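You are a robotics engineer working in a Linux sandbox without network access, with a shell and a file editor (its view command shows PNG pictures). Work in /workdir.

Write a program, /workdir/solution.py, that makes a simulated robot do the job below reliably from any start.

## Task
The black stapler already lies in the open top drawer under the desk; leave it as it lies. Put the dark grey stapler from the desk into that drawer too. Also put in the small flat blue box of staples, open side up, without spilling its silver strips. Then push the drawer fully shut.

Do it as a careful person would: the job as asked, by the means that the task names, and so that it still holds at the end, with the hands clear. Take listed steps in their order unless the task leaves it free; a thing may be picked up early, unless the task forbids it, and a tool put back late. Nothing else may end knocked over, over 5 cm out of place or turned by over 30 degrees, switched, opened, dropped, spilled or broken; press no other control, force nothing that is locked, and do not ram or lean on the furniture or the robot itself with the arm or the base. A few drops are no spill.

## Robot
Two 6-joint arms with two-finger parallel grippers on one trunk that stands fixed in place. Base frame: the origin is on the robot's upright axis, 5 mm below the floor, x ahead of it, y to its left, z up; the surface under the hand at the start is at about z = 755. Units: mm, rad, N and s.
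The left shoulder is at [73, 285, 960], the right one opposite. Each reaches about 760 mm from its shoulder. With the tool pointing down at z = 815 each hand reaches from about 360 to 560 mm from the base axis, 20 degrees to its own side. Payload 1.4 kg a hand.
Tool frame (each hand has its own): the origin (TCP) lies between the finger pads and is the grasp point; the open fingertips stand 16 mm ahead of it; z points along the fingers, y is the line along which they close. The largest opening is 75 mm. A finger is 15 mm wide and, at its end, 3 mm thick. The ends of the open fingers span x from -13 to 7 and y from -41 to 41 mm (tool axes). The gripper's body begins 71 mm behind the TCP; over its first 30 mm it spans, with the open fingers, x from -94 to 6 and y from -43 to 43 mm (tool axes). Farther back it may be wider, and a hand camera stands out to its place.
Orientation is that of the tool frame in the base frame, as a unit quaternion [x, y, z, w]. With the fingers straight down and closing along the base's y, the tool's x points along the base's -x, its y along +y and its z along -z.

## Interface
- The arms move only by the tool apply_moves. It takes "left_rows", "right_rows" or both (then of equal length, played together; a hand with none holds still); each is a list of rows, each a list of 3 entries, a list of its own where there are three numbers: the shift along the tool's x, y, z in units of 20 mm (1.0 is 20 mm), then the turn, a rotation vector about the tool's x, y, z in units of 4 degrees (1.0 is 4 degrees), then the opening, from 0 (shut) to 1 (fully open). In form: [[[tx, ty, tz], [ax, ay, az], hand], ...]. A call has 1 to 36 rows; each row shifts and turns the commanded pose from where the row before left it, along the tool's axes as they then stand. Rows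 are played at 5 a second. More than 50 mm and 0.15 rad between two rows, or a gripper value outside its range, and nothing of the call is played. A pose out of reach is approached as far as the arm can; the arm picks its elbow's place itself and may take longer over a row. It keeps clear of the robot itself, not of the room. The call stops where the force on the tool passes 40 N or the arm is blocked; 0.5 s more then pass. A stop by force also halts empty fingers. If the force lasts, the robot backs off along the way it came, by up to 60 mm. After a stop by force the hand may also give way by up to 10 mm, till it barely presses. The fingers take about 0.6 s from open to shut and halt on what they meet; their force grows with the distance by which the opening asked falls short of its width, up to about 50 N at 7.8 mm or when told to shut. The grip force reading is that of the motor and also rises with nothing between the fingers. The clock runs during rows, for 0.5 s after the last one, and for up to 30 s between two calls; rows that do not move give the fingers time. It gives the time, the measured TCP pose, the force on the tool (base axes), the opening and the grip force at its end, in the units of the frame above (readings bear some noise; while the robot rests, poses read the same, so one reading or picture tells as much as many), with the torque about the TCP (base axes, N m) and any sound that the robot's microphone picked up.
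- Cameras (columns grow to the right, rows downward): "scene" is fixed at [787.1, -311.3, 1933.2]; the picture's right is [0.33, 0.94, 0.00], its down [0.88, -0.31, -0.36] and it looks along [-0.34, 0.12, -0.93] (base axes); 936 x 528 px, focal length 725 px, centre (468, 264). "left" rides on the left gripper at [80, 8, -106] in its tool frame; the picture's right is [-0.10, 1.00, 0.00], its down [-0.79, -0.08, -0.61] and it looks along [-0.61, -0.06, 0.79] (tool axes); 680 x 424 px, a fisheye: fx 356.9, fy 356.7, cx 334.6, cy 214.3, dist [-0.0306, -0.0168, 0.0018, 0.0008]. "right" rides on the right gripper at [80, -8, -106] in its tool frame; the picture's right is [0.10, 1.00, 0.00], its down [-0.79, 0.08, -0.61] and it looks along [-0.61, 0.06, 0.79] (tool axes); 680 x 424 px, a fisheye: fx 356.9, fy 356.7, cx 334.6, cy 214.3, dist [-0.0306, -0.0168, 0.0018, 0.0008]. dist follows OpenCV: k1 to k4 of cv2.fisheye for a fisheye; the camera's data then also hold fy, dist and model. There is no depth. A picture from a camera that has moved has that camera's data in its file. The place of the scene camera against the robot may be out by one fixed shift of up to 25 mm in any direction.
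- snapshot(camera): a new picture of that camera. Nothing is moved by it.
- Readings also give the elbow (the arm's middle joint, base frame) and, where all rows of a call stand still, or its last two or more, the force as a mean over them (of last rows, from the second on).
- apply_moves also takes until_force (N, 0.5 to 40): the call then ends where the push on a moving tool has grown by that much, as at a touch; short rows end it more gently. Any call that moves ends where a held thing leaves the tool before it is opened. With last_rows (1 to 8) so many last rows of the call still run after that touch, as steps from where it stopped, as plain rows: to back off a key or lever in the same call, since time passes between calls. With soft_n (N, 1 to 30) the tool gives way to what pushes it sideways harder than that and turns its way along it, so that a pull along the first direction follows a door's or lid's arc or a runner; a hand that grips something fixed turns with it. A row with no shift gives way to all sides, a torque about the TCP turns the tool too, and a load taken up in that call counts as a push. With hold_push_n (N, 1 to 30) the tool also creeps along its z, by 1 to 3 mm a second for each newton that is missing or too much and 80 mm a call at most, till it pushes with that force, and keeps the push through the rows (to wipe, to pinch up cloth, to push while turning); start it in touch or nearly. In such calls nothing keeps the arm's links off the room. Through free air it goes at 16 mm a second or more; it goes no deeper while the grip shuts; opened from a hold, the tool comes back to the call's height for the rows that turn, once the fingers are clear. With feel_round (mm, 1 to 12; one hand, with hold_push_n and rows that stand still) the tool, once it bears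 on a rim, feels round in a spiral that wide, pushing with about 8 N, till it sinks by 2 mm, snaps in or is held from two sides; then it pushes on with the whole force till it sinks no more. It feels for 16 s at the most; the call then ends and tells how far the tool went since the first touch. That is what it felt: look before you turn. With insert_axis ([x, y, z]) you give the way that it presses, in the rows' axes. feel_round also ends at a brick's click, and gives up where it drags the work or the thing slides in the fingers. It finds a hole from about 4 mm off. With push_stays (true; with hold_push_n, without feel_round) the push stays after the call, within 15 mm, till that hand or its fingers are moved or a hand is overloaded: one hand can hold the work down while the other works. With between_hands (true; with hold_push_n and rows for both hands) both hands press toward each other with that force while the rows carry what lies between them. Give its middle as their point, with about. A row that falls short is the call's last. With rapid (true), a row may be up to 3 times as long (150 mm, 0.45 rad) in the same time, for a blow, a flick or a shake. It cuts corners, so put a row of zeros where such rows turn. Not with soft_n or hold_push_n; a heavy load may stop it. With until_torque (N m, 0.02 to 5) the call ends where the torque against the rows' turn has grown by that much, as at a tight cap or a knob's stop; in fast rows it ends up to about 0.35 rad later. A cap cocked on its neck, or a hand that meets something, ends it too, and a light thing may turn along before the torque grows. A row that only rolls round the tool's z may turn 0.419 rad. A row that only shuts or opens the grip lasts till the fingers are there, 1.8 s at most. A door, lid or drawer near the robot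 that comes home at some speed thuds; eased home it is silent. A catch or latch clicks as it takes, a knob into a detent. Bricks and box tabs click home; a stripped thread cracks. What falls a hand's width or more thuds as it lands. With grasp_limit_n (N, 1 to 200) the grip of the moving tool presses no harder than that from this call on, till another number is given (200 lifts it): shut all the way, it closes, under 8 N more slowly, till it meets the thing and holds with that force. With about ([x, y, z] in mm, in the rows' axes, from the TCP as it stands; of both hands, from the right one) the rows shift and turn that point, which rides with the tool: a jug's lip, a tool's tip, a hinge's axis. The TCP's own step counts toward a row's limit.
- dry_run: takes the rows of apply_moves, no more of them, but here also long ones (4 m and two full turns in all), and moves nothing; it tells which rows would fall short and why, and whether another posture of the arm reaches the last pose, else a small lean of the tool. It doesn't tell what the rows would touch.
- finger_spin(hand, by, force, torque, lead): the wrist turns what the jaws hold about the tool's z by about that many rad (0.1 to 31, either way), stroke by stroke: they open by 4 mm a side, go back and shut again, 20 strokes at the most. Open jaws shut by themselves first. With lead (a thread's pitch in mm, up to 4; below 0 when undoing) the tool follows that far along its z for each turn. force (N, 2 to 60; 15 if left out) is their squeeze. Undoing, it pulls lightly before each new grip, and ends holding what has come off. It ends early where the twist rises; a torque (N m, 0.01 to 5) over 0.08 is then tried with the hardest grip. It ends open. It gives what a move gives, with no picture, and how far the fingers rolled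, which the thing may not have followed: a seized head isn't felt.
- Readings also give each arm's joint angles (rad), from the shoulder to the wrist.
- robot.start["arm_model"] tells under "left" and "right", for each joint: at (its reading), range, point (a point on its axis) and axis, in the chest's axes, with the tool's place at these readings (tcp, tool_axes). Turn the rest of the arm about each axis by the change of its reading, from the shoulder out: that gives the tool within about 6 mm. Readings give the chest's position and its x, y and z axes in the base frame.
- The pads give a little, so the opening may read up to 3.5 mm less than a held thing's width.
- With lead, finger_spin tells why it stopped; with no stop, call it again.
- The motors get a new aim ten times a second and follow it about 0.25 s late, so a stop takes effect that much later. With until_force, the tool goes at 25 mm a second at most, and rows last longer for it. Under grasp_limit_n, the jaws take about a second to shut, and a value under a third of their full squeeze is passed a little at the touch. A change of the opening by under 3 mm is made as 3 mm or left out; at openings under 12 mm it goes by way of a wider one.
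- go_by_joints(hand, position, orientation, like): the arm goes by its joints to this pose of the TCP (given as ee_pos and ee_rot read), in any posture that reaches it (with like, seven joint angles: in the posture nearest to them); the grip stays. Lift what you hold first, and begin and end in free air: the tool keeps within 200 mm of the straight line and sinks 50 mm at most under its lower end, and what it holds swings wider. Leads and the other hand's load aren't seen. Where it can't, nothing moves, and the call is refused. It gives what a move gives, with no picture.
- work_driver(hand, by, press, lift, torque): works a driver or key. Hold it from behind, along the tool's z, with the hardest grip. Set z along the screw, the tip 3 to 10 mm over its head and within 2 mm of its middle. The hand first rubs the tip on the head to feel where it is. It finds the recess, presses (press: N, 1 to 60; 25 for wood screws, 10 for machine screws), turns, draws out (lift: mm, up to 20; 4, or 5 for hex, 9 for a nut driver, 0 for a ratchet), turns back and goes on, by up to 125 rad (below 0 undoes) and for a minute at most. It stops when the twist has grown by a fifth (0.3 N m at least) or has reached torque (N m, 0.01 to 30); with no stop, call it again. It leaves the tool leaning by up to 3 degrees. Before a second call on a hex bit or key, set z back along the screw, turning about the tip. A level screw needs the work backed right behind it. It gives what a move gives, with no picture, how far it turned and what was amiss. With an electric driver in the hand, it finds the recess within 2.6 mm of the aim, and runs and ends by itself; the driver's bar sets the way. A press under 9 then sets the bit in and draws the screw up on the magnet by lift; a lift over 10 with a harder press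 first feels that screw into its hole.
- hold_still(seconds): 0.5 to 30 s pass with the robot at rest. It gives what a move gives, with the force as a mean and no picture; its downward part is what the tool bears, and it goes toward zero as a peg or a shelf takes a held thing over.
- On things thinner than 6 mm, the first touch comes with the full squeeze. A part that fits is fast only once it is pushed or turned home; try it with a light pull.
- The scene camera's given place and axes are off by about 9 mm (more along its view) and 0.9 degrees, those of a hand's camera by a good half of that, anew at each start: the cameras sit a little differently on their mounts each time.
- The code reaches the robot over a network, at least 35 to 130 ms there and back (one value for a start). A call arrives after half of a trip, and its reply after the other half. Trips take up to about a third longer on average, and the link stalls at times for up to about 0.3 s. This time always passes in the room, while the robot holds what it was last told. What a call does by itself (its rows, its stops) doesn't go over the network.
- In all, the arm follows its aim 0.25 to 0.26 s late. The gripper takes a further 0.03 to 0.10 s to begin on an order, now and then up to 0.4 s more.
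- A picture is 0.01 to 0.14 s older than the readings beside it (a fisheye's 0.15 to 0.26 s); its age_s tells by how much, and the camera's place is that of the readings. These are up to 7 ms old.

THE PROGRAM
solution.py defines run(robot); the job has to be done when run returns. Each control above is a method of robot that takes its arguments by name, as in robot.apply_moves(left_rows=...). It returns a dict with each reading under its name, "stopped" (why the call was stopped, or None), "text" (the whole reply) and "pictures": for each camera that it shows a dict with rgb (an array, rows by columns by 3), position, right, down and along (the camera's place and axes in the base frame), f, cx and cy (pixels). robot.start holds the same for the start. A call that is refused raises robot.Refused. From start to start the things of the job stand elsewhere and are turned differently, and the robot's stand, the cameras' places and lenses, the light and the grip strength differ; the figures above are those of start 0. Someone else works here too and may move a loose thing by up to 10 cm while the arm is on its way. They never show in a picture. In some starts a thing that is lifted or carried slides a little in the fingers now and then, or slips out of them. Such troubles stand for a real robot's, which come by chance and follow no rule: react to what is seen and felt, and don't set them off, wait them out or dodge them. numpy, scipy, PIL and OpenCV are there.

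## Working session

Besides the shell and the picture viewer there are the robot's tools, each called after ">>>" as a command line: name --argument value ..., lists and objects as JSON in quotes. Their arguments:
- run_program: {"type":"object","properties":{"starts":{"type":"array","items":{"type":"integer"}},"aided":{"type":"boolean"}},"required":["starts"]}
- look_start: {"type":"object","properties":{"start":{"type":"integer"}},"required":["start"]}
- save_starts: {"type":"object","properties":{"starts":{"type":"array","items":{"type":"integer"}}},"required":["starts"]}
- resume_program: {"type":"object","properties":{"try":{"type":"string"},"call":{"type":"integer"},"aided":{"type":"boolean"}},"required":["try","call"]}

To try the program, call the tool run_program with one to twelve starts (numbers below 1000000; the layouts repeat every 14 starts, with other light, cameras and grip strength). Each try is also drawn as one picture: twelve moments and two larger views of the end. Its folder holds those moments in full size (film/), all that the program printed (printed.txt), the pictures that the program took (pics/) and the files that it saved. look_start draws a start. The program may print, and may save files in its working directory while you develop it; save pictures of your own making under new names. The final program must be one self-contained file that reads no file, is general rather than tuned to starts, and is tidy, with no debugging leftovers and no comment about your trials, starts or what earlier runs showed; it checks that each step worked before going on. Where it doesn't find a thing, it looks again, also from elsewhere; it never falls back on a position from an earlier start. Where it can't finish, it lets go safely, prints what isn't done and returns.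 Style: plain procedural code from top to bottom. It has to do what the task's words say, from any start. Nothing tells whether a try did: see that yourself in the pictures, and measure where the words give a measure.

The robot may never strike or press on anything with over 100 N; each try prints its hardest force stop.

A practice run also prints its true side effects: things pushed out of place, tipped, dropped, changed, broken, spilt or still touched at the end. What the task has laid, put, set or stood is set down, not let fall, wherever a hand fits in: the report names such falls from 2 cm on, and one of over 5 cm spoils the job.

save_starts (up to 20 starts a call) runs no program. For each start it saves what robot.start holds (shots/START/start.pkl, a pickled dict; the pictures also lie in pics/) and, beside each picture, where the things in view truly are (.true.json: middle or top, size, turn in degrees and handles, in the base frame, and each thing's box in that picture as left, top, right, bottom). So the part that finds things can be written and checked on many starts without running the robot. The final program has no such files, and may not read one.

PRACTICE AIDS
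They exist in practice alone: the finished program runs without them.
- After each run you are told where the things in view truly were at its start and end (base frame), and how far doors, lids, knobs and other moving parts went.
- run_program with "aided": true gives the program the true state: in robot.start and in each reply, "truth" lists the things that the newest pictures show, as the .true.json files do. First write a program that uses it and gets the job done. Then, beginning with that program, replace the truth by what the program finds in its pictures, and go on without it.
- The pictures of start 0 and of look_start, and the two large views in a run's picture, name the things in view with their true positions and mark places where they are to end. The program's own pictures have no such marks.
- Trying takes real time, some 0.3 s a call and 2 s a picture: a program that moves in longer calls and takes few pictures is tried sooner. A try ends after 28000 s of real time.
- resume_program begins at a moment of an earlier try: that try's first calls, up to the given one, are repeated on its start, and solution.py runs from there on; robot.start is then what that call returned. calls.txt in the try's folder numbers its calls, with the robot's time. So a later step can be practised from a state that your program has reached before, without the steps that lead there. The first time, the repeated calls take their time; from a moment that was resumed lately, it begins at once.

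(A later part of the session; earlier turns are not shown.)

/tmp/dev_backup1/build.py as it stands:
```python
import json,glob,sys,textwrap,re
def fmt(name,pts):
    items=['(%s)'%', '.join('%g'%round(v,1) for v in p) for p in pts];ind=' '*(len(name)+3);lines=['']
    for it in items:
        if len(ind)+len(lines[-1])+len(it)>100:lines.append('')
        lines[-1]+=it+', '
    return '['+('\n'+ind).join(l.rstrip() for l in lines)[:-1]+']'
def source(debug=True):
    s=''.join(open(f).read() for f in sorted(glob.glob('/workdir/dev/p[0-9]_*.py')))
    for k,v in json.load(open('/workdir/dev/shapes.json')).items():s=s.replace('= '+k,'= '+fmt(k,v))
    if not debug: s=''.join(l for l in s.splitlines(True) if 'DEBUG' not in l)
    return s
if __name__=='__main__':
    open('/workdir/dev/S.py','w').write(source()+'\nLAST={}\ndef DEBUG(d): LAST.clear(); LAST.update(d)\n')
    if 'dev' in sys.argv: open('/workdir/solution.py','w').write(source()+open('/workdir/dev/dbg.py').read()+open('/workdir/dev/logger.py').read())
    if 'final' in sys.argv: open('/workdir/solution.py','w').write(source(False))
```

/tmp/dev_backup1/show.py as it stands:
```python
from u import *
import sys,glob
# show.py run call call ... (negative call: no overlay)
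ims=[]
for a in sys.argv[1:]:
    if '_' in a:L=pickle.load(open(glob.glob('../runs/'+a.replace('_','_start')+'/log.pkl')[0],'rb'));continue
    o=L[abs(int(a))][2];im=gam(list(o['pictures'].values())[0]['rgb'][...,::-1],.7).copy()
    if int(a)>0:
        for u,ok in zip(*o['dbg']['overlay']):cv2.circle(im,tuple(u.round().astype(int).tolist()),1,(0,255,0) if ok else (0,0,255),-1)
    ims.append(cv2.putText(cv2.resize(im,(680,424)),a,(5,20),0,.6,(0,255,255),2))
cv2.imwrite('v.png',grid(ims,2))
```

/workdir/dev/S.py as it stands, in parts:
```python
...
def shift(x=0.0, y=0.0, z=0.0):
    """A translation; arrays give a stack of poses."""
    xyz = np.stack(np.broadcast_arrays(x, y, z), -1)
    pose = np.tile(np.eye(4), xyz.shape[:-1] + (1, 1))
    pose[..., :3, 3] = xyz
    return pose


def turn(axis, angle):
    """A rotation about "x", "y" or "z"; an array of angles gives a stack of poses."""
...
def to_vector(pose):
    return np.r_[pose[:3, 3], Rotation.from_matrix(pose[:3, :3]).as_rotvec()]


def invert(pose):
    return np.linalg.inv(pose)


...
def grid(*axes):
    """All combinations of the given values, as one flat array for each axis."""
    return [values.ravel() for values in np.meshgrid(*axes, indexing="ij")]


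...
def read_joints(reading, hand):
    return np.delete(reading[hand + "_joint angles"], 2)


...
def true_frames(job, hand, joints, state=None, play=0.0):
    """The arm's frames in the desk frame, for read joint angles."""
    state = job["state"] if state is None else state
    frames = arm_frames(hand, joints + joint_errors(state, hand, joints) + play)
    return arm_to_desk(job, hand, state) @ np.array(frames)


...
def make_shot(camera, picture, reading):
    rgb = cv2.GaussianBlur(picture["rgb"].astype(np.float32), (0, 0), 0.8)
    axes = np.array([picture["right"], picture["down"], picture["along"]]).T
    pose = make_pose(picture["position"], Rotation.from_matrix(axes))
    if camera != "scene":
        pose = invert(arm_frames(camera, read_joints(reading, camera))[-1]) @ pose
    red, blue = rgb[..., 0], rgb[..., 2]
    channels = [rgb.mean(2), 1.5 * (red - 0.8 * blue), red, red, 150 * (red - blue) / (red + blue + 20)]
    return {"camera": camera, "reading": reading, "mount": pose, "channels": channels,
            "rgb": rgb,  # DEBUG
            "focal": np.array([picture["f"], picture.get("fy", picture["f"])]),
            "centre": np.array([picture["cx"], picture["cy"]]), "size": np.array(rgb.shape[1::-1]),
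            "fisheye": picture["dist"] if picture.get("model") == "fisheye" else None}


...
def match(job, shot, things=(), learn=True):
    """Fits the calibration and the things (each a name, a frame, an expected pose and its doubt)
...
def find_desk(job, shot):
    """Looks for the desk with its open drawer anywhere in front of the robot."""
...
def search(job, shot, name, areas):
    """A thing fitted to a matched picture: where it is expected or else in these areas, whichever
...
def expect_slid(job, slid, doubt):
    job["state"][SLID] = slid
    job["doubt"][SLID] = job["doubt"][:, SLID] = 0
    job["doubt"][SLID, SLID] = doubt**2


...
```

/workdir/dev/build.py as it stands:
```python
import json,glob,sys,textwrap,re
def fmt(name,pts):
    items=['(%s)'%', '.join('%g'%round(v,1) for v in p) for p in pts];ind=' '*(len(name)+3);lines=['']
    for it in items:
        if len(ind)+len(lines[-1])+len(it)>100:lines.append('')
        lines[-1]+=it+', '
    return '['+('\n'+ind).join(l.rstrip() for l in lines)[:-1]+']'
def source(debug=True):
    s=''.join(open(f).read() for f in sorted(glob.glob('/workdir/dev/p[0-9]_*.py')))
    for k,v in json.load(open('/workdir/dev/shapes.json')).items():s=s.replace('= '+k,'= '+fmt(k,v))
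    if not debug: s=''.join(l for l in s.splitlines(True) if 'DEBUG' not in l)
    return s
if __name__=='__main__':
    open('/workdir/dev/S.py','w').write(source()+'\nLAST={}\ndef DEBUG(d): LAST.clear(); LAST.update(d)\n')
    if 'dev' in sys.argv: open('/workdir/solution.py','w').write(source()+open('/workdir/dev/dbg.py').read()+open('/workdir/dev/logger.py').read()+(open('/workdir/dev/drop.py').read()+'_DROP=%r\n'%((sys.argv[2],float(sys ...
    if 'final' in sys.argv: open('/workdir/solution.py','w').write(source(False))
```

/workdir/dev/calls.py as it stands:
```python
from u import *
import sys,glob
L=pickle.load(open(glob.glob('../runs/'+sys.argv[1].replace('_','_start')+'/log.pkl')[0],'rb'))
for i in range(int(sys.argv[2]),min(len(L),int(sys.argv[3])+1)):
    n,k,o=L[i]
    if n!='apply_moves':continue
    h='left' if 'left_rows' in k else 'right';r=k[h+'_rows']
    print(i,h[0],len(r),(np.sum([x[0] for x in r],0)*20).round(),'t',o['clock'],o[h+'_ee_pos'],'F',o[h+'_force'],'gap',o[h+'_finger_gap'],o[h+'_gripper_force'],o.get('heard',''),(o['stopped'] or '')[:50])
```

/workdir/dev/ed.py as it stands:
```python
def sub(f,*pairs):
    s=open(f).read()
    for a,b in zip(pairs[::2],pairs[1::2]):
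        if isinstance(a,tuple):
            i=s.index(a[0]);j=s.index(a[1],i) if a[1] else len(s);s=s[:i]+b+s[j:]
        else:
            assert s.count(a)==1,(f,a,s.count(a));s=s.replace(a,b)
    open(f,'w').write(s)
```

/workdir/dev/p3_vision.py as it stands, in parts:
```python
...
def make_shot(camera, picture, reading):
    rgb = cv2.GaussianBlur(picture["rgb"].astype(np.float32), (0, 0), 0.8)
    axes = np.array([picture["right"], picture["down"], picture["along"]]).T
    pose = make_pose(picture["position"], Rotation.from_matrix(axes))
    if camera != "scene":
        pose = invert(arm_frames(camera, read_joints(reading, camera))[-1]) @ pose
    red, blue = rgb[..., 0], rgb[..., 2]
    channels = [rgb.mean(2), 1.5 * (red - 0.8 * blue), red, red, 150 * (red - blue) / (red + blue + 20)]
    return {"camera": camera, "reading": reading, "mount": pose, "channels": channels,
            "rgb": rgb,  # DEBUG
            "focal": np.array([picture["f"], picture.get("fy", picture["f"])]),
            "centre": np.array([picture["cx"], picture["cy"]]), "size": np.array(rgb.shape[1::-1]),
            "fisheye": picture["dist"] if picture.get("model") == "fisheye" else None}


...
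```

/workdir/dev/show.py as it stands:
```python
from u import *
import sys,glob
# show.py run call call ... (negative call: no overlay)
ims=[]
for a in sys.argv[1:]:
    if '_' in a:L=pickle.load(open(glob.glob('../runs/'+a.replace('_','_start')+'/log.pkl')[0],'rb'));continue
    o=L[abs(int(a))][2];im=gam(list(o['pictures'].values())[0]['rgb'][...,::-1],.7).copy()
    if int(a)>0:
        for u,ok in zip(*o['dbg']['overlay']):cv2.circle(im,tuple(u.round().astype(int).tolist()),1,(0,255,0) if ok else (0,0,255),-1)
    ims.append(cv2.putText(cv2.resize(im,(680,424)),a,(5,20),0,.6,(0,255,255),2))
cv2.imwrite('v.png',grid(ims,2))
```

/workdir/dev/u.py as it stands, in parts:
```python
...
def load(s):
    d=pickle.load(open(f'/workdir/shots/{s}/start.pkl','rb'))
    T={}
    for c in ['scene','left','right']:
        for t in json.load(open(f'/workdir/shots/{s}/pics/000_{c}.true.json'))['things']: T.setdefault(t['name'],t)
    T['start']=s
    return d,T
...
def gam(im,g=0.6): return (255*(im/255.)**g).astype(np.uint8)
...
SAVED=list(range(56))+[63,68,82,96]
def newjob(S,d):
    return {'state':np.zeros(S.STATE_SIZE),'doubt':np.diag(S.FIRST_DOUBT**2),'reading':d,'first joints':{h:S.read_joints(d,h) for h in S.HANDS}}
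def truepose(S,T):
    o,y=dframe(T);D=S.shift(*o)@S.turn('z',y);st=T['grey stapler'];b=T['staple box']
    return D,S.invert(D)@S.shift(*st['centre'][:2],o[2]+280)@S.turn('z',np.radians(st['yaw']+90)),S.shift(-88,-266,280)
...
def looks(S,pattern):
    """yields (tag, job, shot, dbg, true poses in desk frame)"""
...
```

View /workdir/dev/v.png

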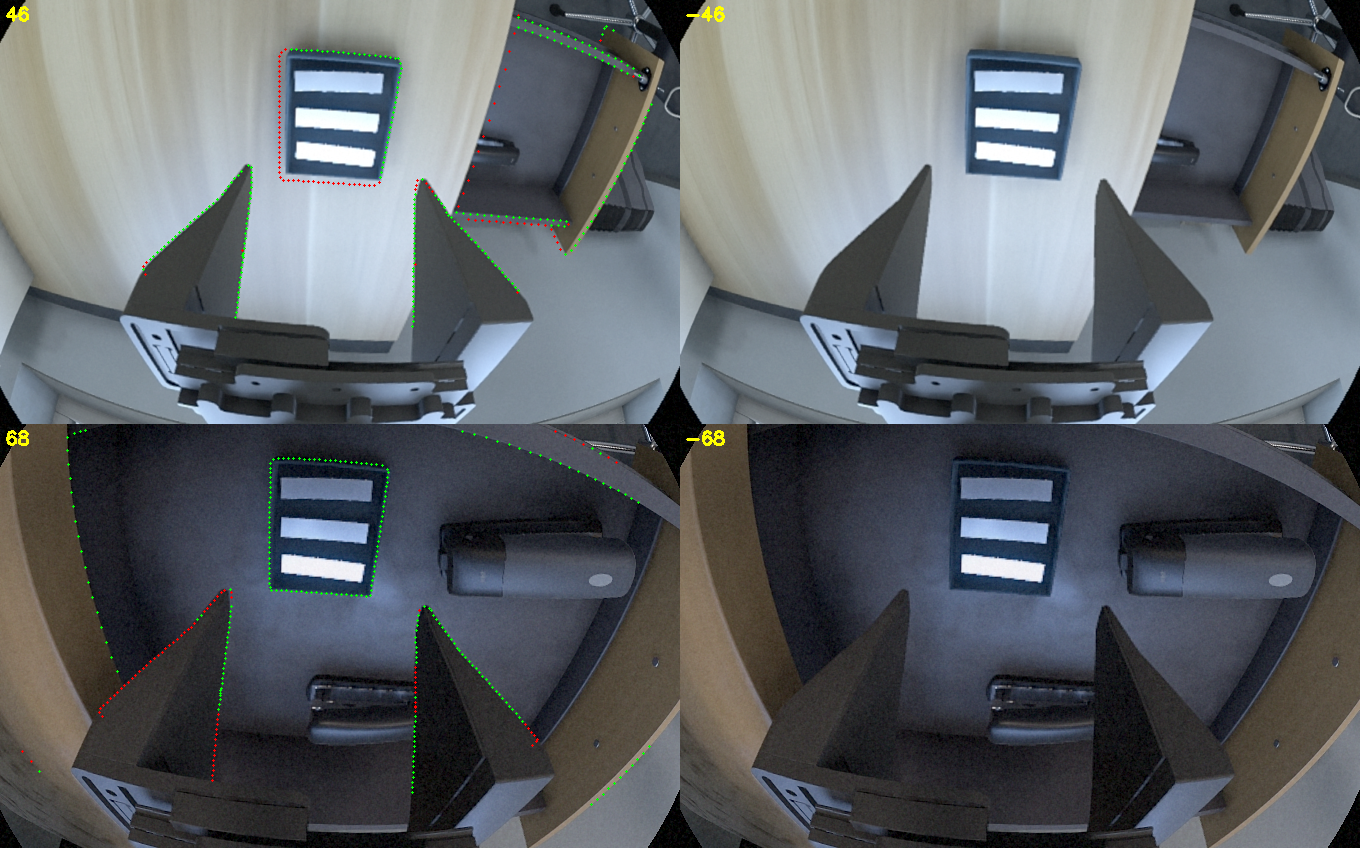

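```bash
cd /workdir/dev; export OMP_NUM_THREADS=1; cat dbg.py | head -70; grep -n "look" ../runs/015_start121/out.txt | cut -c1-170 | head -50
```

```text
import sys as _sys
_deg = np.array([1, 1, 1, 57.3, 57.3, 57.3])
def _p(pose): return None if pose is None else (to_vector(pose) * _deg).round(1).tolist()
def _s(st): return (st * _deg).round(1).tolist()
def DEBUG(L):
    f = _sys._getframe(1).f_code.co_name; job = L.get("job"); n = len(_R.log) - 1
    if f == "look": print(n, "look", L["camera"], "q %.2f slid %.1f" % (L["shot"]["quality"], job["state"][SLID]), [(t["name"], _p(invert(o["pose"]) @ t["pose"]), "%.2f %.2f" % (t["found"], t["in view"])) for t, o in zip(L["fitted"], L["things"])])
    if f == "best_fit" and L["fits"]: print(n, " search", L["fits"][0]["name"], L["shot"]["camera"], [(t["pose"][:3, 3].round().tolist(), "%.2f %.2f" % (t["found"], t["in view"])) for t in sorted(L["fits"], key=lambda t: -t["found"])[:2]])
    if f == "spot": print(n, " spot", L["name"], L["fit"] and (L["fit"]["name"], _p(L["fit"]["pose"])), "silver %.2f" % job["silver"] if L["name"] == "box" else "")
    if f == "see_hold":
        print(n, "HOLD", L["name"], L["fit"] and (_p(L["grasp"] @ L["fit"]["pose"]), "%.2f" % L["fit"]["found"]))
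        L = {"things": [dict(L["held"])], "fitted": [L["fit"]] if L["fit"] else []}
    if f == "way_costs": _W.update(L)
    if f == "plan_way":
        way_costs(job, L["hand"], L["way"][None])
        if _W["lack"].max() > 4: print(n, " way lacks %.0f" % _W["lack"].max(), "min free %.0f" % _W["free"].min(), [int(v) for v in np.unravel_index((np.minimum(_W["wanted"], 32) - _W["free"])[0].argmax(), _W["free"].shape[1:])])
    if f == "plan_move":
        b = L["best"]; print(n, "PLAN", L["name"], L["relay"], b and (b["hand"], round(b["risk"]), _s(stance_of(b["lean"] @ b["grasp"])), _s(stance_of(b["goal"] @ b["grasp"]))))
    if f in ("travel", "settle", "touch_down", "take"): print(n, f, L["hand"], _s(L["stance"]), "err", _s(error_to(job, L["hand"], L["stance"])), "gap", finger_gap(job, L["hand"]), "F", job["reading"][L["hand"] + "_force"])
    if f == "steer": print(n, "  steer", _s(error_to(job, L["hand"], L["stance"])), "was", _s(to_vector(invert(L["poses"][1]) @ L["poses"][2]))[:3])
    if f == "plan_push": print(n, "PUSH", L["hand"], _s(L["stances"][L["best"]]), -L["slid"], "risk %.0f" % L["_"])
    if f in ("push_drawer", "press_home"): print(n, " push", _s(stance_now(job, L["hand"])), "F %.1f" % push_force(job, L["hand"]))
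    if f == "match": _M[0] = (L["edges"]["pixel"], L["on_edge"], L["prior"][:STATE_SIZE], L["doubt"][:STATE_SIZE, :STATE_SIZE])
    if f in ("look", "see_hold"):
        _R.log[-1][2]["dbg"] = {"overlay": _M[0][:2], "state": _M[0][2], "doubt": _M[0][3], "things": L["things"], "fitted": L["fitted"], "known": dict(job["things"])}
        _truth(job)
_M = [None]; _W = {}; _seen = {}
def _truth(job):
    T = _R.log[-1][2].get("truth") or []
    if isinstance(T, dict): T = T.get("things", [])
    for t in T:
        if t["name"] in ("grey stapler", "staple box", "black stapler"):
            v = np.r_[apply(invert(desk_pose(job["state"])), np.array([t["centre"]]))[0], np.degrees(wrap(np.radians(t["yaw"] + (0 if "box" in t["name"] else 90)) - job["state"][3])), t["tilt"]]
            if abs(v - _seen.get(t["name"], 1e9)).max() > 6: _seen[t["name"]] = v; print("     TRUE", t["name"], v.round().tolist())
1:1 look right q 0.90 slid 1.0 []
4:2 look left q 0.88 slid 0.5 []
5:3 look scene q 0.97 slid 0.9 []
8:4 look scene q 0.97 slid 1.0 []
11:5 look scene q 0.97 slid 1.0 []
17:8 look right q 0.00 slid 1.0 [('stapler', [-2.1, -1.3, -0.0, -0.0, -0.0, 0.1], '0.82 1.57')]
26:10 look right q 0.00 slid 1.0 [('stapler', [-0.1, 0.4, -0.0, -0.0, -0.0, 0.3], '0.84 1.56')]
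33:12 look right q 0.00 slid 1.0 [('stapler', [1.6, -0.1, -0.0, -0.0, -0.0, 0.1], '0.86 1.52')]
60:39 look right q 0.52 slid 1.4 [('stapler', [7.8, -2.3, -0.0, -0.0, 0.0, -0.6], '0.49 1.45')]
66:40 look scene q 0.96 slid 1.0 []
71:41 look right q 0.74 slid 0.9 []
76:42 look left q 0.78 slid 0.5 []
82:44 look scene q 0.97 slid 1.0 []
89:46 look right q 0.73 slid 0.8 [('box', [-2.2, -1.0, -0.0, -0.0, -0.0, -0.1], '0.34 0.98')]
93:48 look scene q 0.97 slid 1.0 []
96:49 look right q 0.70 slid 0.6 []
99:50 look left q 0.74 slid 0.4 []
103:52 look scene q 0.97 slid 1.0 []
108:54 look right q 0.74 slid 0.7 [('box', [-3.0, -1.1, -0.0, -0.0, 0.0, -0.2], '0.34 0.99')]
112:56 look scene q 0.97 slid 0.9 []
115:57 look right q 0.70 slid 0.6 []
118:58 look left q 0.74 slid 0.6 []
122:60 look scene q 0.97 slid 0.9 []
127:62 look right q 0.74 slid 0.7 [('box', [-3.1, -1.2, -0.0, -0.0, 0.0, -0.1], '0.34 0.98')]
131:64 look scene q 0.97 slid 0.9 []
134:65 look right q 0.74 slid 0.6 []
137:66 look left q 0.74 slid 0.6 []
141:68 look scene q 0.97 slid 0.9 []
146:70 look right q 0.74 slid 0.7 [('box', [-3.2, -1.4, -0.0, 0.0, -0.0, -0.3], '0.35 0.98')]
150:72 look scene q 0.97 slid 0.9 []
153:73 look right q 0.73 slid 0.6 []
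156:74 look left q 0.74 slid 0.6 []
160:76 look scene q 0.97 slid 0.9 []
165:78 look right q 0.84 slid 0.0 [('box', [-2.4, 2.6, -0.1, -0.0, -0.0, -0.3], '0.54 0.99')]
169:80 look right q 0.83 slid -0.5 [('box', [0.3, -0.4, -0.3, -0.0, -0.0, 0.0], '0.95 0.99')]
174:83 look right q 0.86 slid -0.5 [('box', [0.3, -0.2, -0.3, -0.0, 0.0, -0.1], '1.00 0.99')]
194:107 look right q 0.91 slid -0.7 [('box', [-0.6, -0.4, -0.1, 0.0, 0.0, 0.4], '1.00 1.00')]
199:109 look right q 0.88 slid -1.0 [('box', [-0.2, 0.0, -0.1, -0.0, 0.0, -0.3], '1.00 0.99')]
203:111 look right q 0.88 slid -1.0 [('box', [0.1, 0.1, -0.1, -0.0, 0.0, 0.1], '1.00 0.99')]
207:113 look right q 0.88 slid -0.8 [('box', [0.2, -0.0, -0.2, -0.0, 0.1, -0.0], '1.00 0.99')]
231:139 look right q 0.79 slid -4.5 [('box', [-2.6, -3.7, -0.1, 0.0, 0.0, 2.3], '0.93 0.73')]
237:142 look left q 0.95 slid -3.2 []
251:151 look left q 0.76 slid 270.0 []
255:152 look scene q 0.98 slid 273.5 []
259:155 look right q 0.74 slid 272.8 []
267:160 look right q 0.58 slid 336.0 []
268:161 look scene q 0.79 slid 338.6 []
```

```bash
cd /workdir/dev; export OMP_NUM_THREADS=1; python3 show.py 015_121 1 39 41 83; sed -n 17,66p ../runs/015_start121/out.txt | cut -c1-190 | grep -v steer
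```

```text
8 look right q 0.00 slid 1.0 [('stapler', [-2.1, -1.3, -0.0, -0.0, -0.0, 0.1], '0.82 1.57')]
8  search stapler right [([-190.0, -404.0, 280.0], '0.82 1.57')]
8  search stapler right [([-189.0, -405.0, 280.0], '0.80 1.57'), ([-189.0, -405.0, 280.0], '0.80 1.57')]
8  search stapler on its left side right [([-189.0, -405.0, 280.0], '0.80 1.57'), ([-173.0, -364.0, 280.0], '0.21 1.58')]
8  search stapler on its right side right [([-189.0, -405.0, 280.0], '0.80 1.57'), ([-177.0, -417.0, 280.0], '0.22 2.02')]
8  spot stapler ('stapler', [-189.2, -404.9, 279.9, -0.0, -0.1, 74.5]) 
8  search box right [([-88.0, -266.0, 280.0], '0.33 0.00')]
8  spot box None silver 0.47
10 look right q 0.00 slid 1.0 [('stapler', [-0.1, 0.4, -0.0, -0.0, -0.0, 0.3], '0.84 1.56')]
10  search stapler right [([-190.0, -405.0, 280.0], '0.84 1.56')]
10  search stapler right [([-189.0, -405.0, 280.0], '0.84 1.56'), ([-190.0, -405.0, 280.0], '0.83 1.56')]
10  search stapler on its left side right [([-190.0, -405.0, 280.0], '0.83 1.56'), ([-194.0, -408.0, 280.0], '0.18 1.94')]
10  search stapler on its right side right [([-190.0, -405.0, 280.0], '0.83 1.56'), ([-324.0, -528.0, 280.0], '0.33 0.00')]
10  spot stapler ('stapler', [-189.9, -404.9, 279.9, 0.0, -0.1, 74.8]) 
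12 look right q 0.00 slid 1.0 [('stapler', [1.6, -0.1, -0.0, -0.0, -0.0, 0.1], '0.86 1.52')]
12  search stapler right [([-189.0, -403.0, 280.0], '0.86 1.52')]
12  search stapler right [([-189.0, -403.0, 280.0], '0.85 1.52'), ([-189.0, -403.0, 280.0], '0.85 1.52')]
12  search stapler on its left side right [([-189.0, -403.0, 280.0], '0.85 1.52'), ([-189.0, -402.0, 280.0], '0.20 2.19')]
12  search stapler on its right side right [([-189.0, -403.0, 280.0], '0.87 1.51'), ([-312.0, -512.0, 280.0], '0.33 0.00')]
12  spot stapler ('stapler', [-188.9, -403.1, 279.9, 0.0, -0.1, 75.0]) 
18 touch_down right [-189.7, -404.9, 292.4, -105.0, -0.3, 0.3] err [0.4, 0.4, -0.7, -0.1, -0.0, 0.4] gap 65.9 F [-1.9, 1.4, 2.2]
19 take right [-189.7, -404.9, 292.4, -105.0, -0.3, 0.3] err [1.4, 1.2, -0.8, -0.3, 0.1, 0.7] gap 40.0 F [0.5, -1.9, 1.9]
21 HOLD stapler ([-1.1, 0.4, 0.9, -0.0, 1.7, -0.5], '0.93')
     TRUE grey stapler [-185.0, -398.0, 333.0, 75.0, 1.0]
23 travel right [-57.6, -68.9, 148.8, -0.0, 0.0, 0.0] err [1.9, 0.5, -0.6, 0.2, 0.2, -0.0] gap 39.6 F [-5.5, -1.9, 1.0]
24 HOLD stapler ([3.2, 0.6, -4.0, 0.4, 0.1, -0.4], '0.84')
     TRUE grey stapler [-52.0, -71.0, 147.0, 180.0, 1.0]
     TRUE black stapler [72.0, -15.0, 12.0, -90.0, 0.0]
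26 HOLD stapler ([3.0, 0.6, -4.0, 0.5, 0.3, -0.3], '0.82')
     TRUE grey stapler [-61.0, -71.0, 95.0, -179.0, 1.0]
34 touch_down right [-57.6, -68.9, 19.5, -0.0, 0.0, 0.0] err [-0.2, -0.5, 10.0, -0.1, 0.0, 0.2] gap 39.6 F [7.7, 2.7, -5.2]
35  search stapler right [([3.0, -0.0, 20.0], '0.77 1.12'), ([2.0, -1.0, 20.0], '0.74 1.10')]
35 HOLD stapler ([2.5, 0.3, -4.2, 0.7, 0.3, -0.0], '0.77')
     TRUE grey stapler [-60.0, -72.0, 13.0, 180.0, 2.0]
39 look right q 0.52 slid 1.4 [('stapler', [7.8, -2.3, -0.0, -0.0, 0.0, -0.6], '0.49 1.45')]
39  search stapler right [([-65.0, -67.0, -0.0], '0.49 1.45')]
39  search stapler right [([-66.0, -66.0, -0.0], '0.48 1.43'), ([-40.0, -62.0, 0.0], '0.35 1.47')]
39  search stapler on its left side right [([77.0, 3.0, 0.0], '0.53 0.83'), ([150.0, 64.0, -0.0], '0.33 0.00')]
39  search stapler on its right side right [([58.0, 191.0, 0.0], '0.59 0.46'), ([138.0, 60.0, -0.0], '0.33 0.00')]
39  spot stapler None 
40 look scene q 0.96 slid 1.0 []
```

View /workdir/dev/v.png

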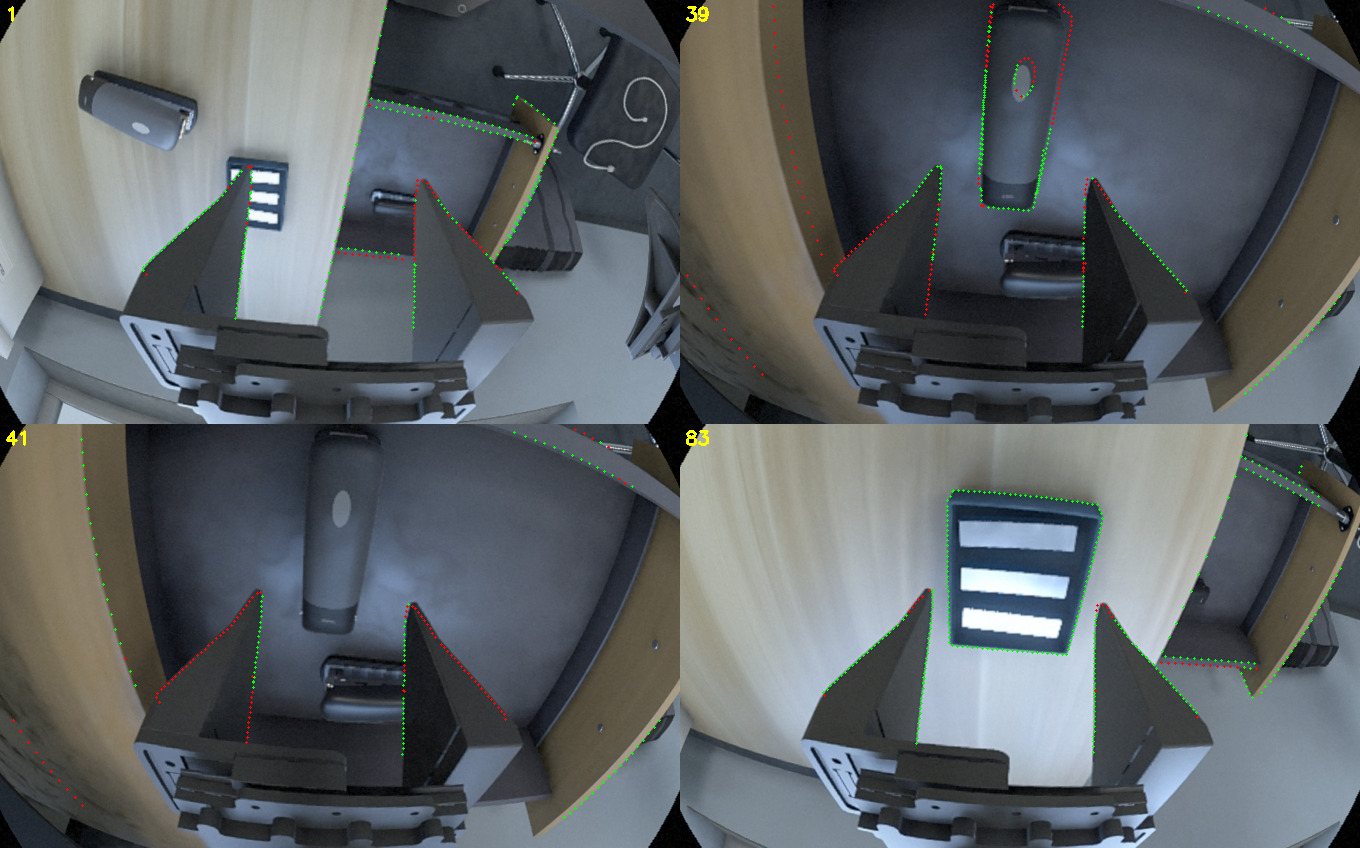

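```bash
cd /workdir/dev; export OMP_NUM_THREADS=1; cat > replay.py <<'EOF'
from u import *
import S,sys,glob,time
from multiprocessing import Pool
def one(run):
    out=[];st=None
    for tag,job,mk,dbg,P in looks(S,run):
        old=dict(job)
        if st is not None: job.update(state=st[0].copy(),doubt=st[1].copy())
        if st is not None and old['doubt'][4,4]==64 and abs(old['doubt'][4,:4]).sum()==0: S.expect_slid(job,old['state'][4],8)
        shot=mk();t=time.time()
        q,f=S.match(job,shot,dbg['things']);st=job['state'],job['doubt']
        cam=shot['camera']
        if cam=='scene':continue
        out.append((tag,cam,q,[(x['name'],x['frame'],round(x['found'],2)) for x in f],job['reading'],job['state'].copy(),time.time()-t))
    # error against final state
    res=[]
    for tag,cam,q,f,rd,s,t in out:
        j=S.read_joints(rd,cam);a=S.true_frames(job,cam,j,s)[-1];b=S.true_frames(job,cam,j)[-1]
        res.append((tag,cam,q,f,(a-b)[:3,3],t))
    return res
if __name__=='__main__':
    runs=[d.split('/')[-1] for p in sys.argv[2:] for d in sorted(glob.glob('/workdir/runs/'+p))]
    R=Pool(2).map(one,runs,1)
    if sys.argv[1]=='v':
        for r in sum(R,[])[:14]:print(r[0],r[1],'%.2f'%r[2],r[3],r[4].round(1))
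    else:
        A=sum(R,[]);q=np.array([r[2] for r in A]);q=q[q>0];f=np.array([x[2] for r in A for x in r[3] if x[1]=='desk']);h=np.array([x[2] for r in A for x in r[3] if x[1]=='tool'])
        print(len(A),'q %.3f p5 %.2f'%(q.mean(),np.percentile(q,5)),'lying %.3f <.7: %d'%(f.mean(),(f<.7).sum()),'held %.3f'%h.mean(),'t %.2f'%np.mean([r[5] for r in A]))
        e=np.array([np.linalg.norm(r[4]) for r in A if r[3]]);print('err mean %.2f p95 %.1f max %.1f'%(e.mean(),np.percentile(e,95),e.max()))
        print([(r[0],r[3][0][0][:3],r[3][0][2],round(r[2],2)) for r in A if r[3] and r[3][0][1]=='desk' and r[3][0][2]<.66])
EOF
python3 replay.py v 015_start121; time python3 replay.py s '015_*' '011_*' '010_*'
```

```text
015_121 1 right 0.90 [] [ 0.5 -3.2 -4.6]
015_121 2 left 0.88 [] [-1.3  0.2 -4.3]
015_121 8 right 0.00 [('stapler', 'desk', np.float64(0.82))] [ 4.5 -3.1 -5. ]
015_121 10 right 0.00 [('stapler', 'desk', np.float64(0.84))] [ 4.1 -2.3 -4.7]
015_121 12 right 0.00 [('stapler', 'desk', np.float64(0.86))] [ 3.4 -1.9 -4.5]
015_121 21 right 0.00 [('stapler', 'tool', np.float64(0.93))] [ 2.4 -1.1 -4. ]
015_121 24 right 0.96 [('stapler', 'tool', np.float64(0.84))] [ 0.1 -0.4 -9.7]
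015_121 26 right 0.55 [('stapler', 'tool', np.float64(0.82))] [ 0.1  0.1 -9.3]
015_121 35 right 0.20 [('stapler', 'tool', np.float64(0.71))] [ 1.   0.4 -9.3]
015_121 39 right 0.52 [('stapler', 'desk', np.float64(0.49))] [ 0.1  0.2 -9.3]
015_121 41 right 0.74 [] [  0.1   1.7 -10.1]
015_121 42 left 0.78 [] [ 2.6  2.  -3.2]
015_121 46 right 0.73 [('box', 'desk', np.float64(0.34))] [  1.4  -1.2 -12.8]
015_121 49 right 0.70 [] [ -0.1  -1.4 -12.1]
790 q 0.804 p5 0.59 lying 0.946 <.7: 12 held 0.896 t 0.47
err mean 1.77 p95 4.9 max 12.9
[('015_121 39', 'sta', np.float64(0.49), np.float64(0.52)), ('015_121 46', 'box', np.float64(0.34), np.float64(0.73)), ('015_121 54', 'box', np.float64(0.34), np.float64(0.74)), ('015_121 62', 'box', np.float64(0.34), np.float64(0.74)), ('015_121 70', 'box', np.float64(0.35), np.float64(0.74)), ('015_121 78', 'box', np.float64(0.54), np.float64(0.84)), ('015_124 72', 'sta', np.float64(0.65), np.float64(0.99)), ('015_131 10', 'sta', np.float64(0.2), np.float64(0.91)), ('011_102 68', 'sta', np.float64(0.64), np.float64(0.85)), ('010_6 64', 'sta', np.float64(0.64), np.float64(0.81))]
real	3m18.072s
user	6m13.155s
sys	0m14.739s
```

```bash
cd /workdir/dev; export OMP_NUM_THREADS=1; ls; cat > t_ch2.py <<'EOF'
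from u import *
import S
ims=[]
for r,c in (('015_121','24'),('015_126','68')):
  for tag,job,mk,dbg,P in looks(S,r.replace('_','_start')):
    if tag==r+' '+c:
        s=mk();im=gam(s['rgb'][...,::-1].clip(0,255),.7).copy()
        for u,ok in zip(*dbg['overlay']):cv2.circle(im,tuple(u.round().astype(int).tolist()),1,(0,255,0) if ok else (0,0,255),-1)
        ims+=[im]+[cv2.cvtColor((s['channels'][k]*2+100).clip(0,255).astype(np.uint8),cv2.COLOR_GRAY2BGR) for k in (1,4)]
cv2.imwrite('v.png',cv2.resize(grid(ims,3),None,fx=.7,fy=.7,interpolation=cv2.INTER_AREA))
EOF
python3 t_ch2.py
```

```text
S.py
build.py
calls.py
dbg.py
drop.py
e1.py
e2.py
e3.py
ed.py
find.pkl
find.txt
geo.pkl
geo.py
good_015.py
grips.py
hand.pkl
k0.py
lag.py
learn.py
learn2.py
logger.py
m0.png
m12.png
m16.png
m4.png
m8.png
mont.py
p1_base.py
p2_shapes.py
p3_vision.py
p4_find.py
p5_plan.py
p6_move.py
p7_job.py
push.sh
refit.py
replay.py
search.pkl
shapes.json
shapes_new.json
show.py
side.py
sm.sh
spots.sh
t.py
t_balls.py
t_chan.py
t_find.py
t_fit.py
t_hand.py
t_lag.py
t_model.py
t_plan.py
t_route.py
t_search.py
t_side.py
tr.sh
u.py
v.png
v2.png
```

View /workdir/dev/v.png

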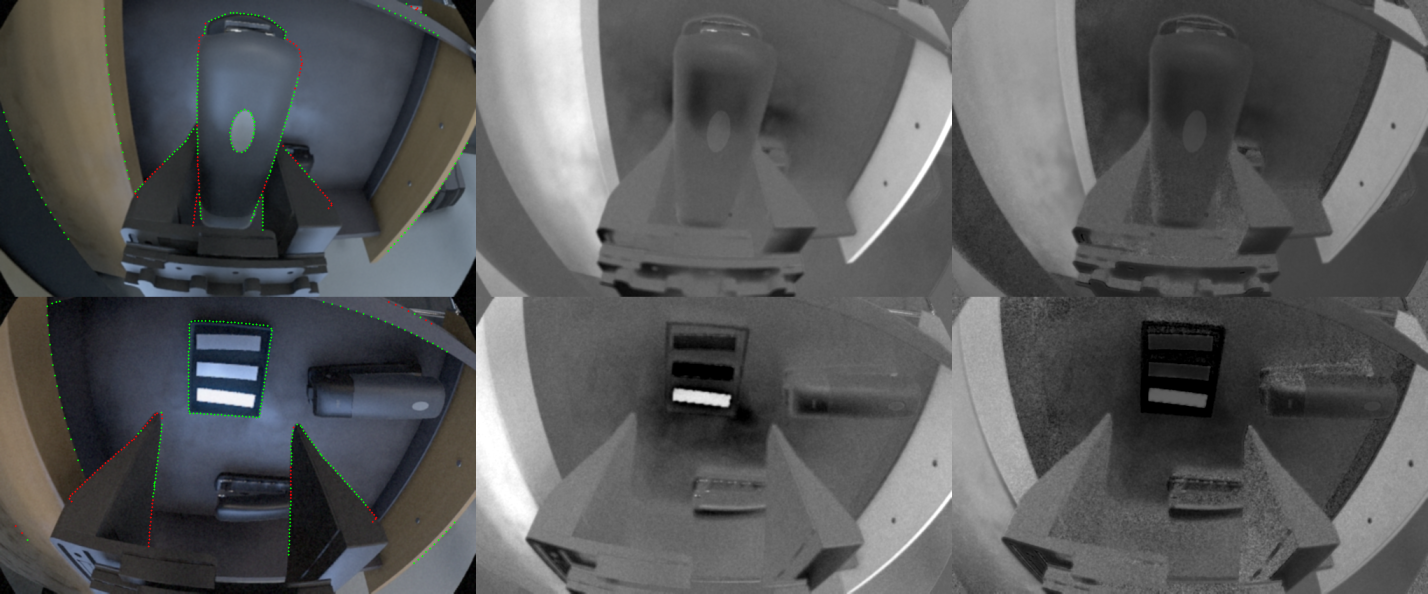

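```bash
cd /workdir/dev; export OMP_NUM_THREADS=1; python3 - <<'EOF'
from ed import sub
sub('p3_vision.py','''    channels = [rgb.mean(2), 1.5 * (red - 0.8 * blue), red, red, 150 * (red - blue) / (red + blue + 20)]
''','''    warmth = 150 * (red - blue) / (red + blue + 20)
    channels = [rgb.mean(2), 0.3 * warmth + 0.5 * (red - 0.8 * blue), red, red, warmth]
''')
sub('replay.py',"round(x['found'],2)","round(float(x['found']),2)","round(r[2],2)","round(float(r[2]),2)")
EOF
python3 build.py; time python3 replay.py s '015_*' '011_*' '010_*'; cat t_find.py
```

```text
790 q 0.805 p5 0.59 lying 0.957 <.7: 6 held 0.896 t 0.47
err mean 1.63 p95 4.6 max 8.7
[('015_131 10', 'sta', 0.19, 0.92), ('011_102 68', 'sta', 0.64, 0.81), ('011_104 66', 'sta', 0.65, 0.89), ('010_6 64', 'sta', 0.62, 0.81)]
from u import *
import S,time,sys
from multiprocessing import Pool
np.set_printoptions(precision=0)
def one(s):
    d,T=load(s);job=newjob(S,d);D,st,bx=truepose(S,T);out=[]
    sh={c:S.make_shot(c,p,d) for c,p in d['pictures'].items()};S.find_desk(job,sh['scene'])
    for c in ('right','left','scene'):S.match(job,sh[c])
    for c in sh:
        for n,a,tr in(('stapler',S.ON_DESK,st),('box',S.ON_DESK,bx),('black stapler',S.IN_DRAWER,S.shift(73.4,-17.5)@S.turn('z',-np.pi/2))):
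            t=time.time();p=S.search(job,sh[c],n,a,.72 if a is S.ON_DESK else .5);F=[(S.to_vector(S.invert(tr)@f['pose'])[[0,1,5]]*[1,1,57.3],f['found'],f['in view']) for f in S.LAST['fits']]
            out.append((s,c,n if a is S.ON_DESK else 'black',None if p is None else S.to_vector(S.invert(tr)@p)[[0,1,5]]*[1,1,57.3],F,time.time()-t))
    return out
O=sum(Pool(2).map(one,SAVED[:28]),[]);pickle.dump(O,open('find.pkl','wb'))
for c in('scene','right','left'):
    for n in('stapler','box','black'):
        R=[o for o in O if o[1]==c and o[2]==n];E=[(o[0],o[3]) for o in R if o[3] is not None]
        bad=[(s,e) for s,e in E if np.hypot(*e[:2])>12 or abs((e[2]+90)%180-90)>8];flip=sum(abs(e[2])>90 for s,e in E)
        G=np.array([e for s,e in E if np.hypot(*e[:2])<12]);G[:,2]=(G[:,2]+90)%180-90
        wrong=max([f[1] for o in R for f in o[4] if np.hypot(*f[0][:2])>30 and f[2]>.65]+[0])
        print(c,n,len(E),'/',len(R),'flip',flip,'bad',bad,'mean',G.mean(0).round(1).tolist(),'std',G.std(0).round(1).tolist(),'best wrong %.2f'%wrong,'worst right',np.sort([max([f[1] for f in o[4] if np.hypot(*f[0][:2])<12 and f[2]>.65]+[0]) or 1 for o in R])[:4].round(2).tolist(),'t %.1f'%np.mean([o[5] for o in R]))
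real	3m15.020s
user	6m7.254s
sys	0m14.836s
```

```bash
cd /workdir/dev; export OMP_NUM_THREADS=1; cat > t_find.py <<'EOF'
from u import *
import S,time,sys
from multiprocessing import Pool
np.set_printoptions(precision=0)
def one(s):
    d,T=load(s);job=newjob(S,d);job['things']={};D,st,bx=truepose(S,T);out=[]
    sh={c:S.make_shot(c,p,d) for c,p in d['pictures'].items()};ok=S.find_desk(job,sh['scene'])
    Q=[S.match(job,sh[c])[0] for c in ('right','left','scene')]
    if not ok or min(Q)<.7:print(s,ok,np.round(Q,2).tolist())
    for c in sh:
        for n,a,tr in(('stapler',S.ON_DESK,st),('box',S.ON_DESK,bx),('black stapler',S.IN_DRAWER,S.shift(73.4,-17.5)@S.turn('z',-np.pi/2))):
            t=time.time();p=S.search(job,sh[c],n,[a])
            out.append((s,c,n,None if p is None else S.to_vector(S.invert(tr)@p['pose'])[[0,1,5]]*[1,1,57.3],p,time.time()-t))
    return out
O=sum(Pool(2).map(one,SAVED[int(sys.argv[1]):int(sys.argv[2])],1),[]);pickle.dump(O,open('find.pkl','wb'))
for c in('scene','right','left'):
    for n in('stapler','box','black stapler'):
        R=[o for o in O if o[1]==c and o[2]==n];E=[(o[0],o[3],o[4]) for o in R if o[3] is not None]
        bad=[(s,e.round().tolist(),p['name'][-10:],round(float(p['found']),2),round(float(p['in view']),2)) for s,e,p in E if np.hypot(*e[:2])>12 or abs((e[2]+90)%180-90)>8 or p['name']!=n];flip=sum(abs(e[2])>90 for s,e,p in E)
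        print(c,n,len(E),'/',len(R),'flip',flip,'bad',bad,'t %.1f'%np.mean([o[5] for o in R]))
EOF
time python3 t_find.py 0 44
```

```text
Still running in the background as job /tmp/bash_jobs.1000/7e594cd760d9 (pid 6206).
```

```bash
cd /workdir/dev; export OMP_NUM_THREADS=1; awk '($1>=38 && $1<=66) || /TRUE/' ../runs/015_start130/out.txt | grep -v "search\|steer" | cut -c1-175 | head -42; python3 calls.py 015_130 47 56 | cut -c1-200
```

```text
     TRUE grey stapler [-219.0, -287.0, 295.0, 78.0, 0.0]
     TRUE staple box [-83.0, -269.0, 286.0, -180.0, 0.0]
     TRUE grey stapler [-222.0, -286.0, 335.0, 78.0, 1.0]
     TRUE grey stapler [-201.0, -201.0, 339.0, 0.0, 0.0]
     TRUE grey stapler [-200.0, -200.0, 295.0, 0.0, 0.0]
     TRUE black stapler [75.0, -20.0, 15.0, -91.0, 0.0]
39 look right q 0.87 slid -1.0 [('stapler', [1.1, -0.4, 0.0, 0.0, -0.0, -0.1], '0.94 1.45')]
39  spot stapler ('stapler', [-202.9, -198.4, 280.0, 0.0, -0.0, -0.1]) 
39 PLAN stapler False ('left', 21, [0.0, 0.0, 16.0, 180.0, -12.0, 0.0], [-13.6, 74.1, 16.0, -135.0, -12.0, 0.0])
40 travel right [-241.2, -469.3, 487.2, -32.4, 5.7, 0.0] err [0.3, 0.0, 0.2, 0.1, -0.3, 0.3] gap 66.0 F [-1.2, 1.2, -1.4]
42 travel left [-202.9, -198.4, 409.0, 179.9, -12.0, 0.0] err [2.1, 1.5, -4.5, -0.6, -0.0, -0.8] gap 66.0 F [-2.5, 7.7, -1.4]
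43 look left q 0.90 slid -0.5 [('stapler', [1.8, -0.3, 0.0, 0.0, -0.0, 0.0], '0.99 1.78')]
43  spot stapler ('stapler', [-201.0, -198.6, 280.0, 0.0, -0.0, -0.0]) 
43  spot box None silver 0.47
45 look left q 0.94 slid -0.4 [('stapler', [0.0, 0.0, -0.0, 0.0, -0.0, -0.0], '0.99 1.60')]
45  spot stapler ('stapler', [-201.0, -198.6, 280.0, 0.0, -0.0, -0.1]) 
47 look left q 0.94 slid -0.3 [('stapler', [-0.0, 0.1, -0.0, 0.0, 0.0, 0.1], '0.99 1.52')]
47  spot stapler ('stapler', [-201.1, -198.5, 280.0, 0.0, 0.0, 0.0]) 
54 touch_down left [-201.3, -198.2, 295.2, -179.9, -11.9, -0.1] err [-1.0, 0.6, 2.3, 0.4, 0.0, -0.1] gap 66.0 F [-0.4, 1.3, 1.1]
55 take left [-201.3, -198.2, 295.2, -179.9, -11.9, -0.1] err [-0.9, 4.2, 1.9, -1.2, -0.4, -0.1] gap 55.6 F [-3.7, 9.4, 3.2]
59 look scene q 0.97 slid -0.2 []
     TRUE grey stapler [-200.0, -194.0, 295.0, 3.0, 0.0]
59  spot stapler ('stapler', [-202.2, -192.5, 280.0, -0.0, -0.0, 0.8]) 
59 PLAN stapler False ('left', 20, [0.0, 0.0, 16.0, 180.0, -6.0, 0.0], [-13.6, 74.1, 16.0, -135.0, -6.0, 0.0])
60 travel left [-202.2, -192.5, 409.0, -179.2, -6.0, 0.0] err [-1.3, -0.7, -4.2, -0.2, 0.8, -0.3] gap 66.0 F [-4.0, 6.7, -1.9]
61 look left q 0.94 slid 0.3 [('stapler', [1.8, -0.2, 0.0, 0.0, 0.0, 1.0], '0.96 1.78')]
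61  spot stapler ('stapler', [-200.7, -192.7, 280.0, 0.0, 0.0, 1.8]) 
61  spot box None silver 0.47
63 look left q 0.85 slid 0.9 [('stapler', [0.3, 0.2, -0.0, 0.0, 0.0, 0.2], '0.95 1.56')]
63  spot stapler ('stapler', [-200.6, -192.6, 280.0, 0.0, 0.0, 2.0]) 
65 look left q 0.77 slid 1.0 [('stapler', [-0.7, -0.0, -0.0, 0.0, -0.0, 0.1], '0.96 1.49')]
65  spot stapler ('stapler', [-201.2, -192.6, 280.0, 0.0, -0.0, 2.1]) 
     TRUE grey stapler [-202.0, -187.0, 317.0, 1.0, 3.0]
     TRUE grey stapler [-8.0, 61.0, 153.0, 44.0, 1.0]
     TRUE grey stapler [-9.0, 67.0, 88.0, 44.0, 1.0]
     TRUE grey stapler [-7.0, 68.0, 15.0, 45.0, 1.0]
     TRUE staple box [-87.0, -269.0, 323.0, 179.0, 1.0]
     TRUE staple box [-76.0, -63.0, 138.0, 179.0, 0.0]
     TRUE staple box [-75.0, -60.0, 77.0, 179.0, 0.0]
     TRUE staple box [-74.0, -59.0, 6.0, -180.0, 0.0]
     TRUE grey stapler [-8.0, -275.0, 16.0, 45.0, 0.0]
     TRUE staple box [-77.0, -410.0, 7.0, -178.0, 0.0]
48 l 1 [-0. -2.  7.] t 97.1 [315.1, -165.7, 836.0] F [1.6, -3.1, 0.2] gap 66.0 0.0  
49 l 5 [-6.  2. 32.] t 98.6 [316.5, -169.3, 808.9] F [1.8, -4.9, 2.1] gap 66.0 0.0  
50 l 4 [-6. -1. 27.] t 100.0 [315.6, -167.8, 779.5] F [-2.8, 7.0, 1.3] gap 66.0 0.0  
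51 l 2 [-1.  0.  5.] t 100.9 [315.0, -168.3, 776.0] F [0.1, 0.8, 1.2] gap 66.0 0.0  
52 l 2 [-1.  0.  5.] t 101.9 [315.3, -168.1, 771.4] F [-2.6, 5.3, 3.6] gap 66.0 0.1  
53 l 2 [-1.  0.  5.] t 102.8 [315.2, -168.1, 771.3] F [-1.4, 0.7, 3.7] gap 66.0 0.1  
54 l 1 [ 2. -0. -8.] t 103.6 [315.3, -167.9, 772.2] F [-0.4, 1.3, 1.1] gap 66.0 0.0  
55 l 3 [ 0.  0. -0.] t 109.6 [314.6, -164.1, 771.9] F [-3.7, 9.4, 3.2] gap 55.6 30.8  
56 l 2 [ 0.  0. -0.] t 111.5 [314.5, -161.3, 772.8] F [-1.0, 4.4, -0.4] gap 66.0 0.0  
```

```bash
cat /tmp/bash_jobs.1000/7e594cd760d9/stdout /tmp/bash_jobs.1000/7e594cd760d9/stderr | cut -c1-400; cd /workdir/dev; cat t_route.py
```

```text
scene stapler 36 / 44 flip 0 bad [] t 3.9
scene box 28 / 44 flip 0 bad [] t 0.8
scene black stapler 44 / 44 flip 25 bad [(12, [-2.0, -6.0, -168.0], 'ck stapler', 0.7, 1.08)] t 0.8
right stapler 31 / 44 flip 0 bad [(12, [1.0, -12.0, -1.0], 'stapler', 0.95, 1.17)] t 6.5
right box 19 / 44 flip 1 bad [] t 1.8
right black stapler 29 / 44 flip 15 bad [(24, [26.0, -2.0, 178.0], 'ck stapler', 0.71, 0.56), (25, [49.0, -3.0, -5.0], 'ck stapler', 0.64, 0.74), (32, [3.0, -5.0, -168.0], 'ck stapler', 0.55, 1.11)] t 1.7
left stapler 25 / 44 flip 2 bad [(0, [3.0, 9.0, -180.0], 'right side', 0.71, 0.61), (1, [19.0, -33.0, 4.0], 'right side', 0.75, 0.62), (14, [4.0, -6.0, 10.0], 'right side', 0.75, 0.6), (15, [0.0, -5.0, 9.0], 'right side', 0.79, 0.73), (19, [-70.0, 83.0, -80.0], 'right side', 0.76, 1.12), (29, [10.0, -17.0, -6.0], ' left side', 0.78, 0.68), (38, [-242.0, 34.0, 152.0], 'right side', 0.76, 1.02), (39
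left box 5 / 44 flip 0 bad [] t 1.7
left black stapler 43 / 44 flip 36 bad [(1, [-7.0, -12.0, -176.0], 'ck stapler', 0.53, 0.95), (4, [-2.0, -7.0, -167.0], 'ck stapler', 0.63, 1.03), (7, [-2.0, -7.0, -168.0], 'ck stapler', 0.63, 1.02), (9, [-6.0, -9.0, -166.0], 'ck stapler', 0.78, 0.79), (22, [0.0, -7.0, -167.0], 'ck stapler', 0.66, 1.03), (25, [1.0, -6.0, -168.0], 'ck stapler', 0.72, 1.08), (35, [-4.0, -7.0, -167.0], 'ck stapler', 

real	10m59.093s
user	21m0.620s
sys	0m11.564s
from u import *
import S,time,sys
from multiprocessing import Pool
np.set_printoptions(precision=0)
deg=np.array([1,1,1,57.3,57.3,57.3])
def put(job,hand,st,gap):
    q=S.solve_joints(hand,S.pose_to_read(job,hand,S.stance_pose(st)))[0]
    job['reading']={**job['reading'],hand+'_joint angles':np.insert(q,2,0),hand+'_finger_gap':gap}
def draw(im,n,pose,col):
    p=S.apply(pose,np.array([(-1,-1,0),(1,-1,0),(1,1,0),(-1,1,0)])*S.SIZE[n]/2)
    cv2.polylines(im,[px(p)],True,col,1,cv2.LINE_AA)
def px(p): return ((np.array(p)[:,:2]+[380,480])*.5).astype(np.int32)
def one(s):
    d,T=load(s);job=newjob(S,d);D,st,bx=truepose(S,T);job['state'][:4]=*D[:3,3],S.yaw_of(D);job.update(felt=[],held=None,opening={'left':1,'right':1})
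    job['things']={'stapler':st,'box':bx,'black stapler':S.shift(73,-17)@S.turn('z',-np.pi/2)};out=''
    im=np.full((335,275,3),255,np.uint8)
    cv2.polylines(im,[px([(-380,-166),(160,-166)]),px([(-146,-146),(146,-146),(146,168),(-146,168)])],True,(0,0,0))
    for n,p in job['things'].items():draw(im,n,p,(0,0,0))
    for n in('stapler','box'):
        while S.lies_on_desk(job,n):
            m=S.plan_move(job,n);h=m['hand'];a=S.stance_of(job['things'].pop(n)@m['lean']@m['grasp']);b=S.stance_of(m['goal']@m['grasp'])
            put(job,h,a+35*S.UP,40 if n=='stapler' else 65);job['held']={'name':n,'pose':S.invert(m['grasp'])};t=time.time()
            way=S.plan_way(job,h,b+(133 if b[2]<100 else 35)*S.UP);S.way_costs(job,h,way[None]);L=S.LAST;o=0
            out+=f"{s} {n} {h} risk {m['risk']:.0f} turn {np.degrees(way[-1,3]-way[0,3]):.0f} len {L['steps'][o].sum():.0f} harm {(L['steps']*L['harm'])[o].sum():.0f} lack {L['lack'][o].max():.0f} top {way[:,2].max()-296:.0f} t {time.time()-t:.1f} | "
            if n=='stapler':
                for k,w in enumerate(way[::2]):draw(im,n,S.stance_pose(w)@job['held']['pose'],(255-15*k,100,15*k))
            job['things'][n]=m['goal'];job['held']=None
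    return out,cv2.putText(im,str(s),(5,20),0,.6,(0,0,0),1)
R=Pool(2).map(one,[int(a) for a in sys.argv[1:]] or range(14),1)
print('\n'.join(r[0] for r in R));cv2.imwrite('v.png',grid([r[1] for r in R],5))
```

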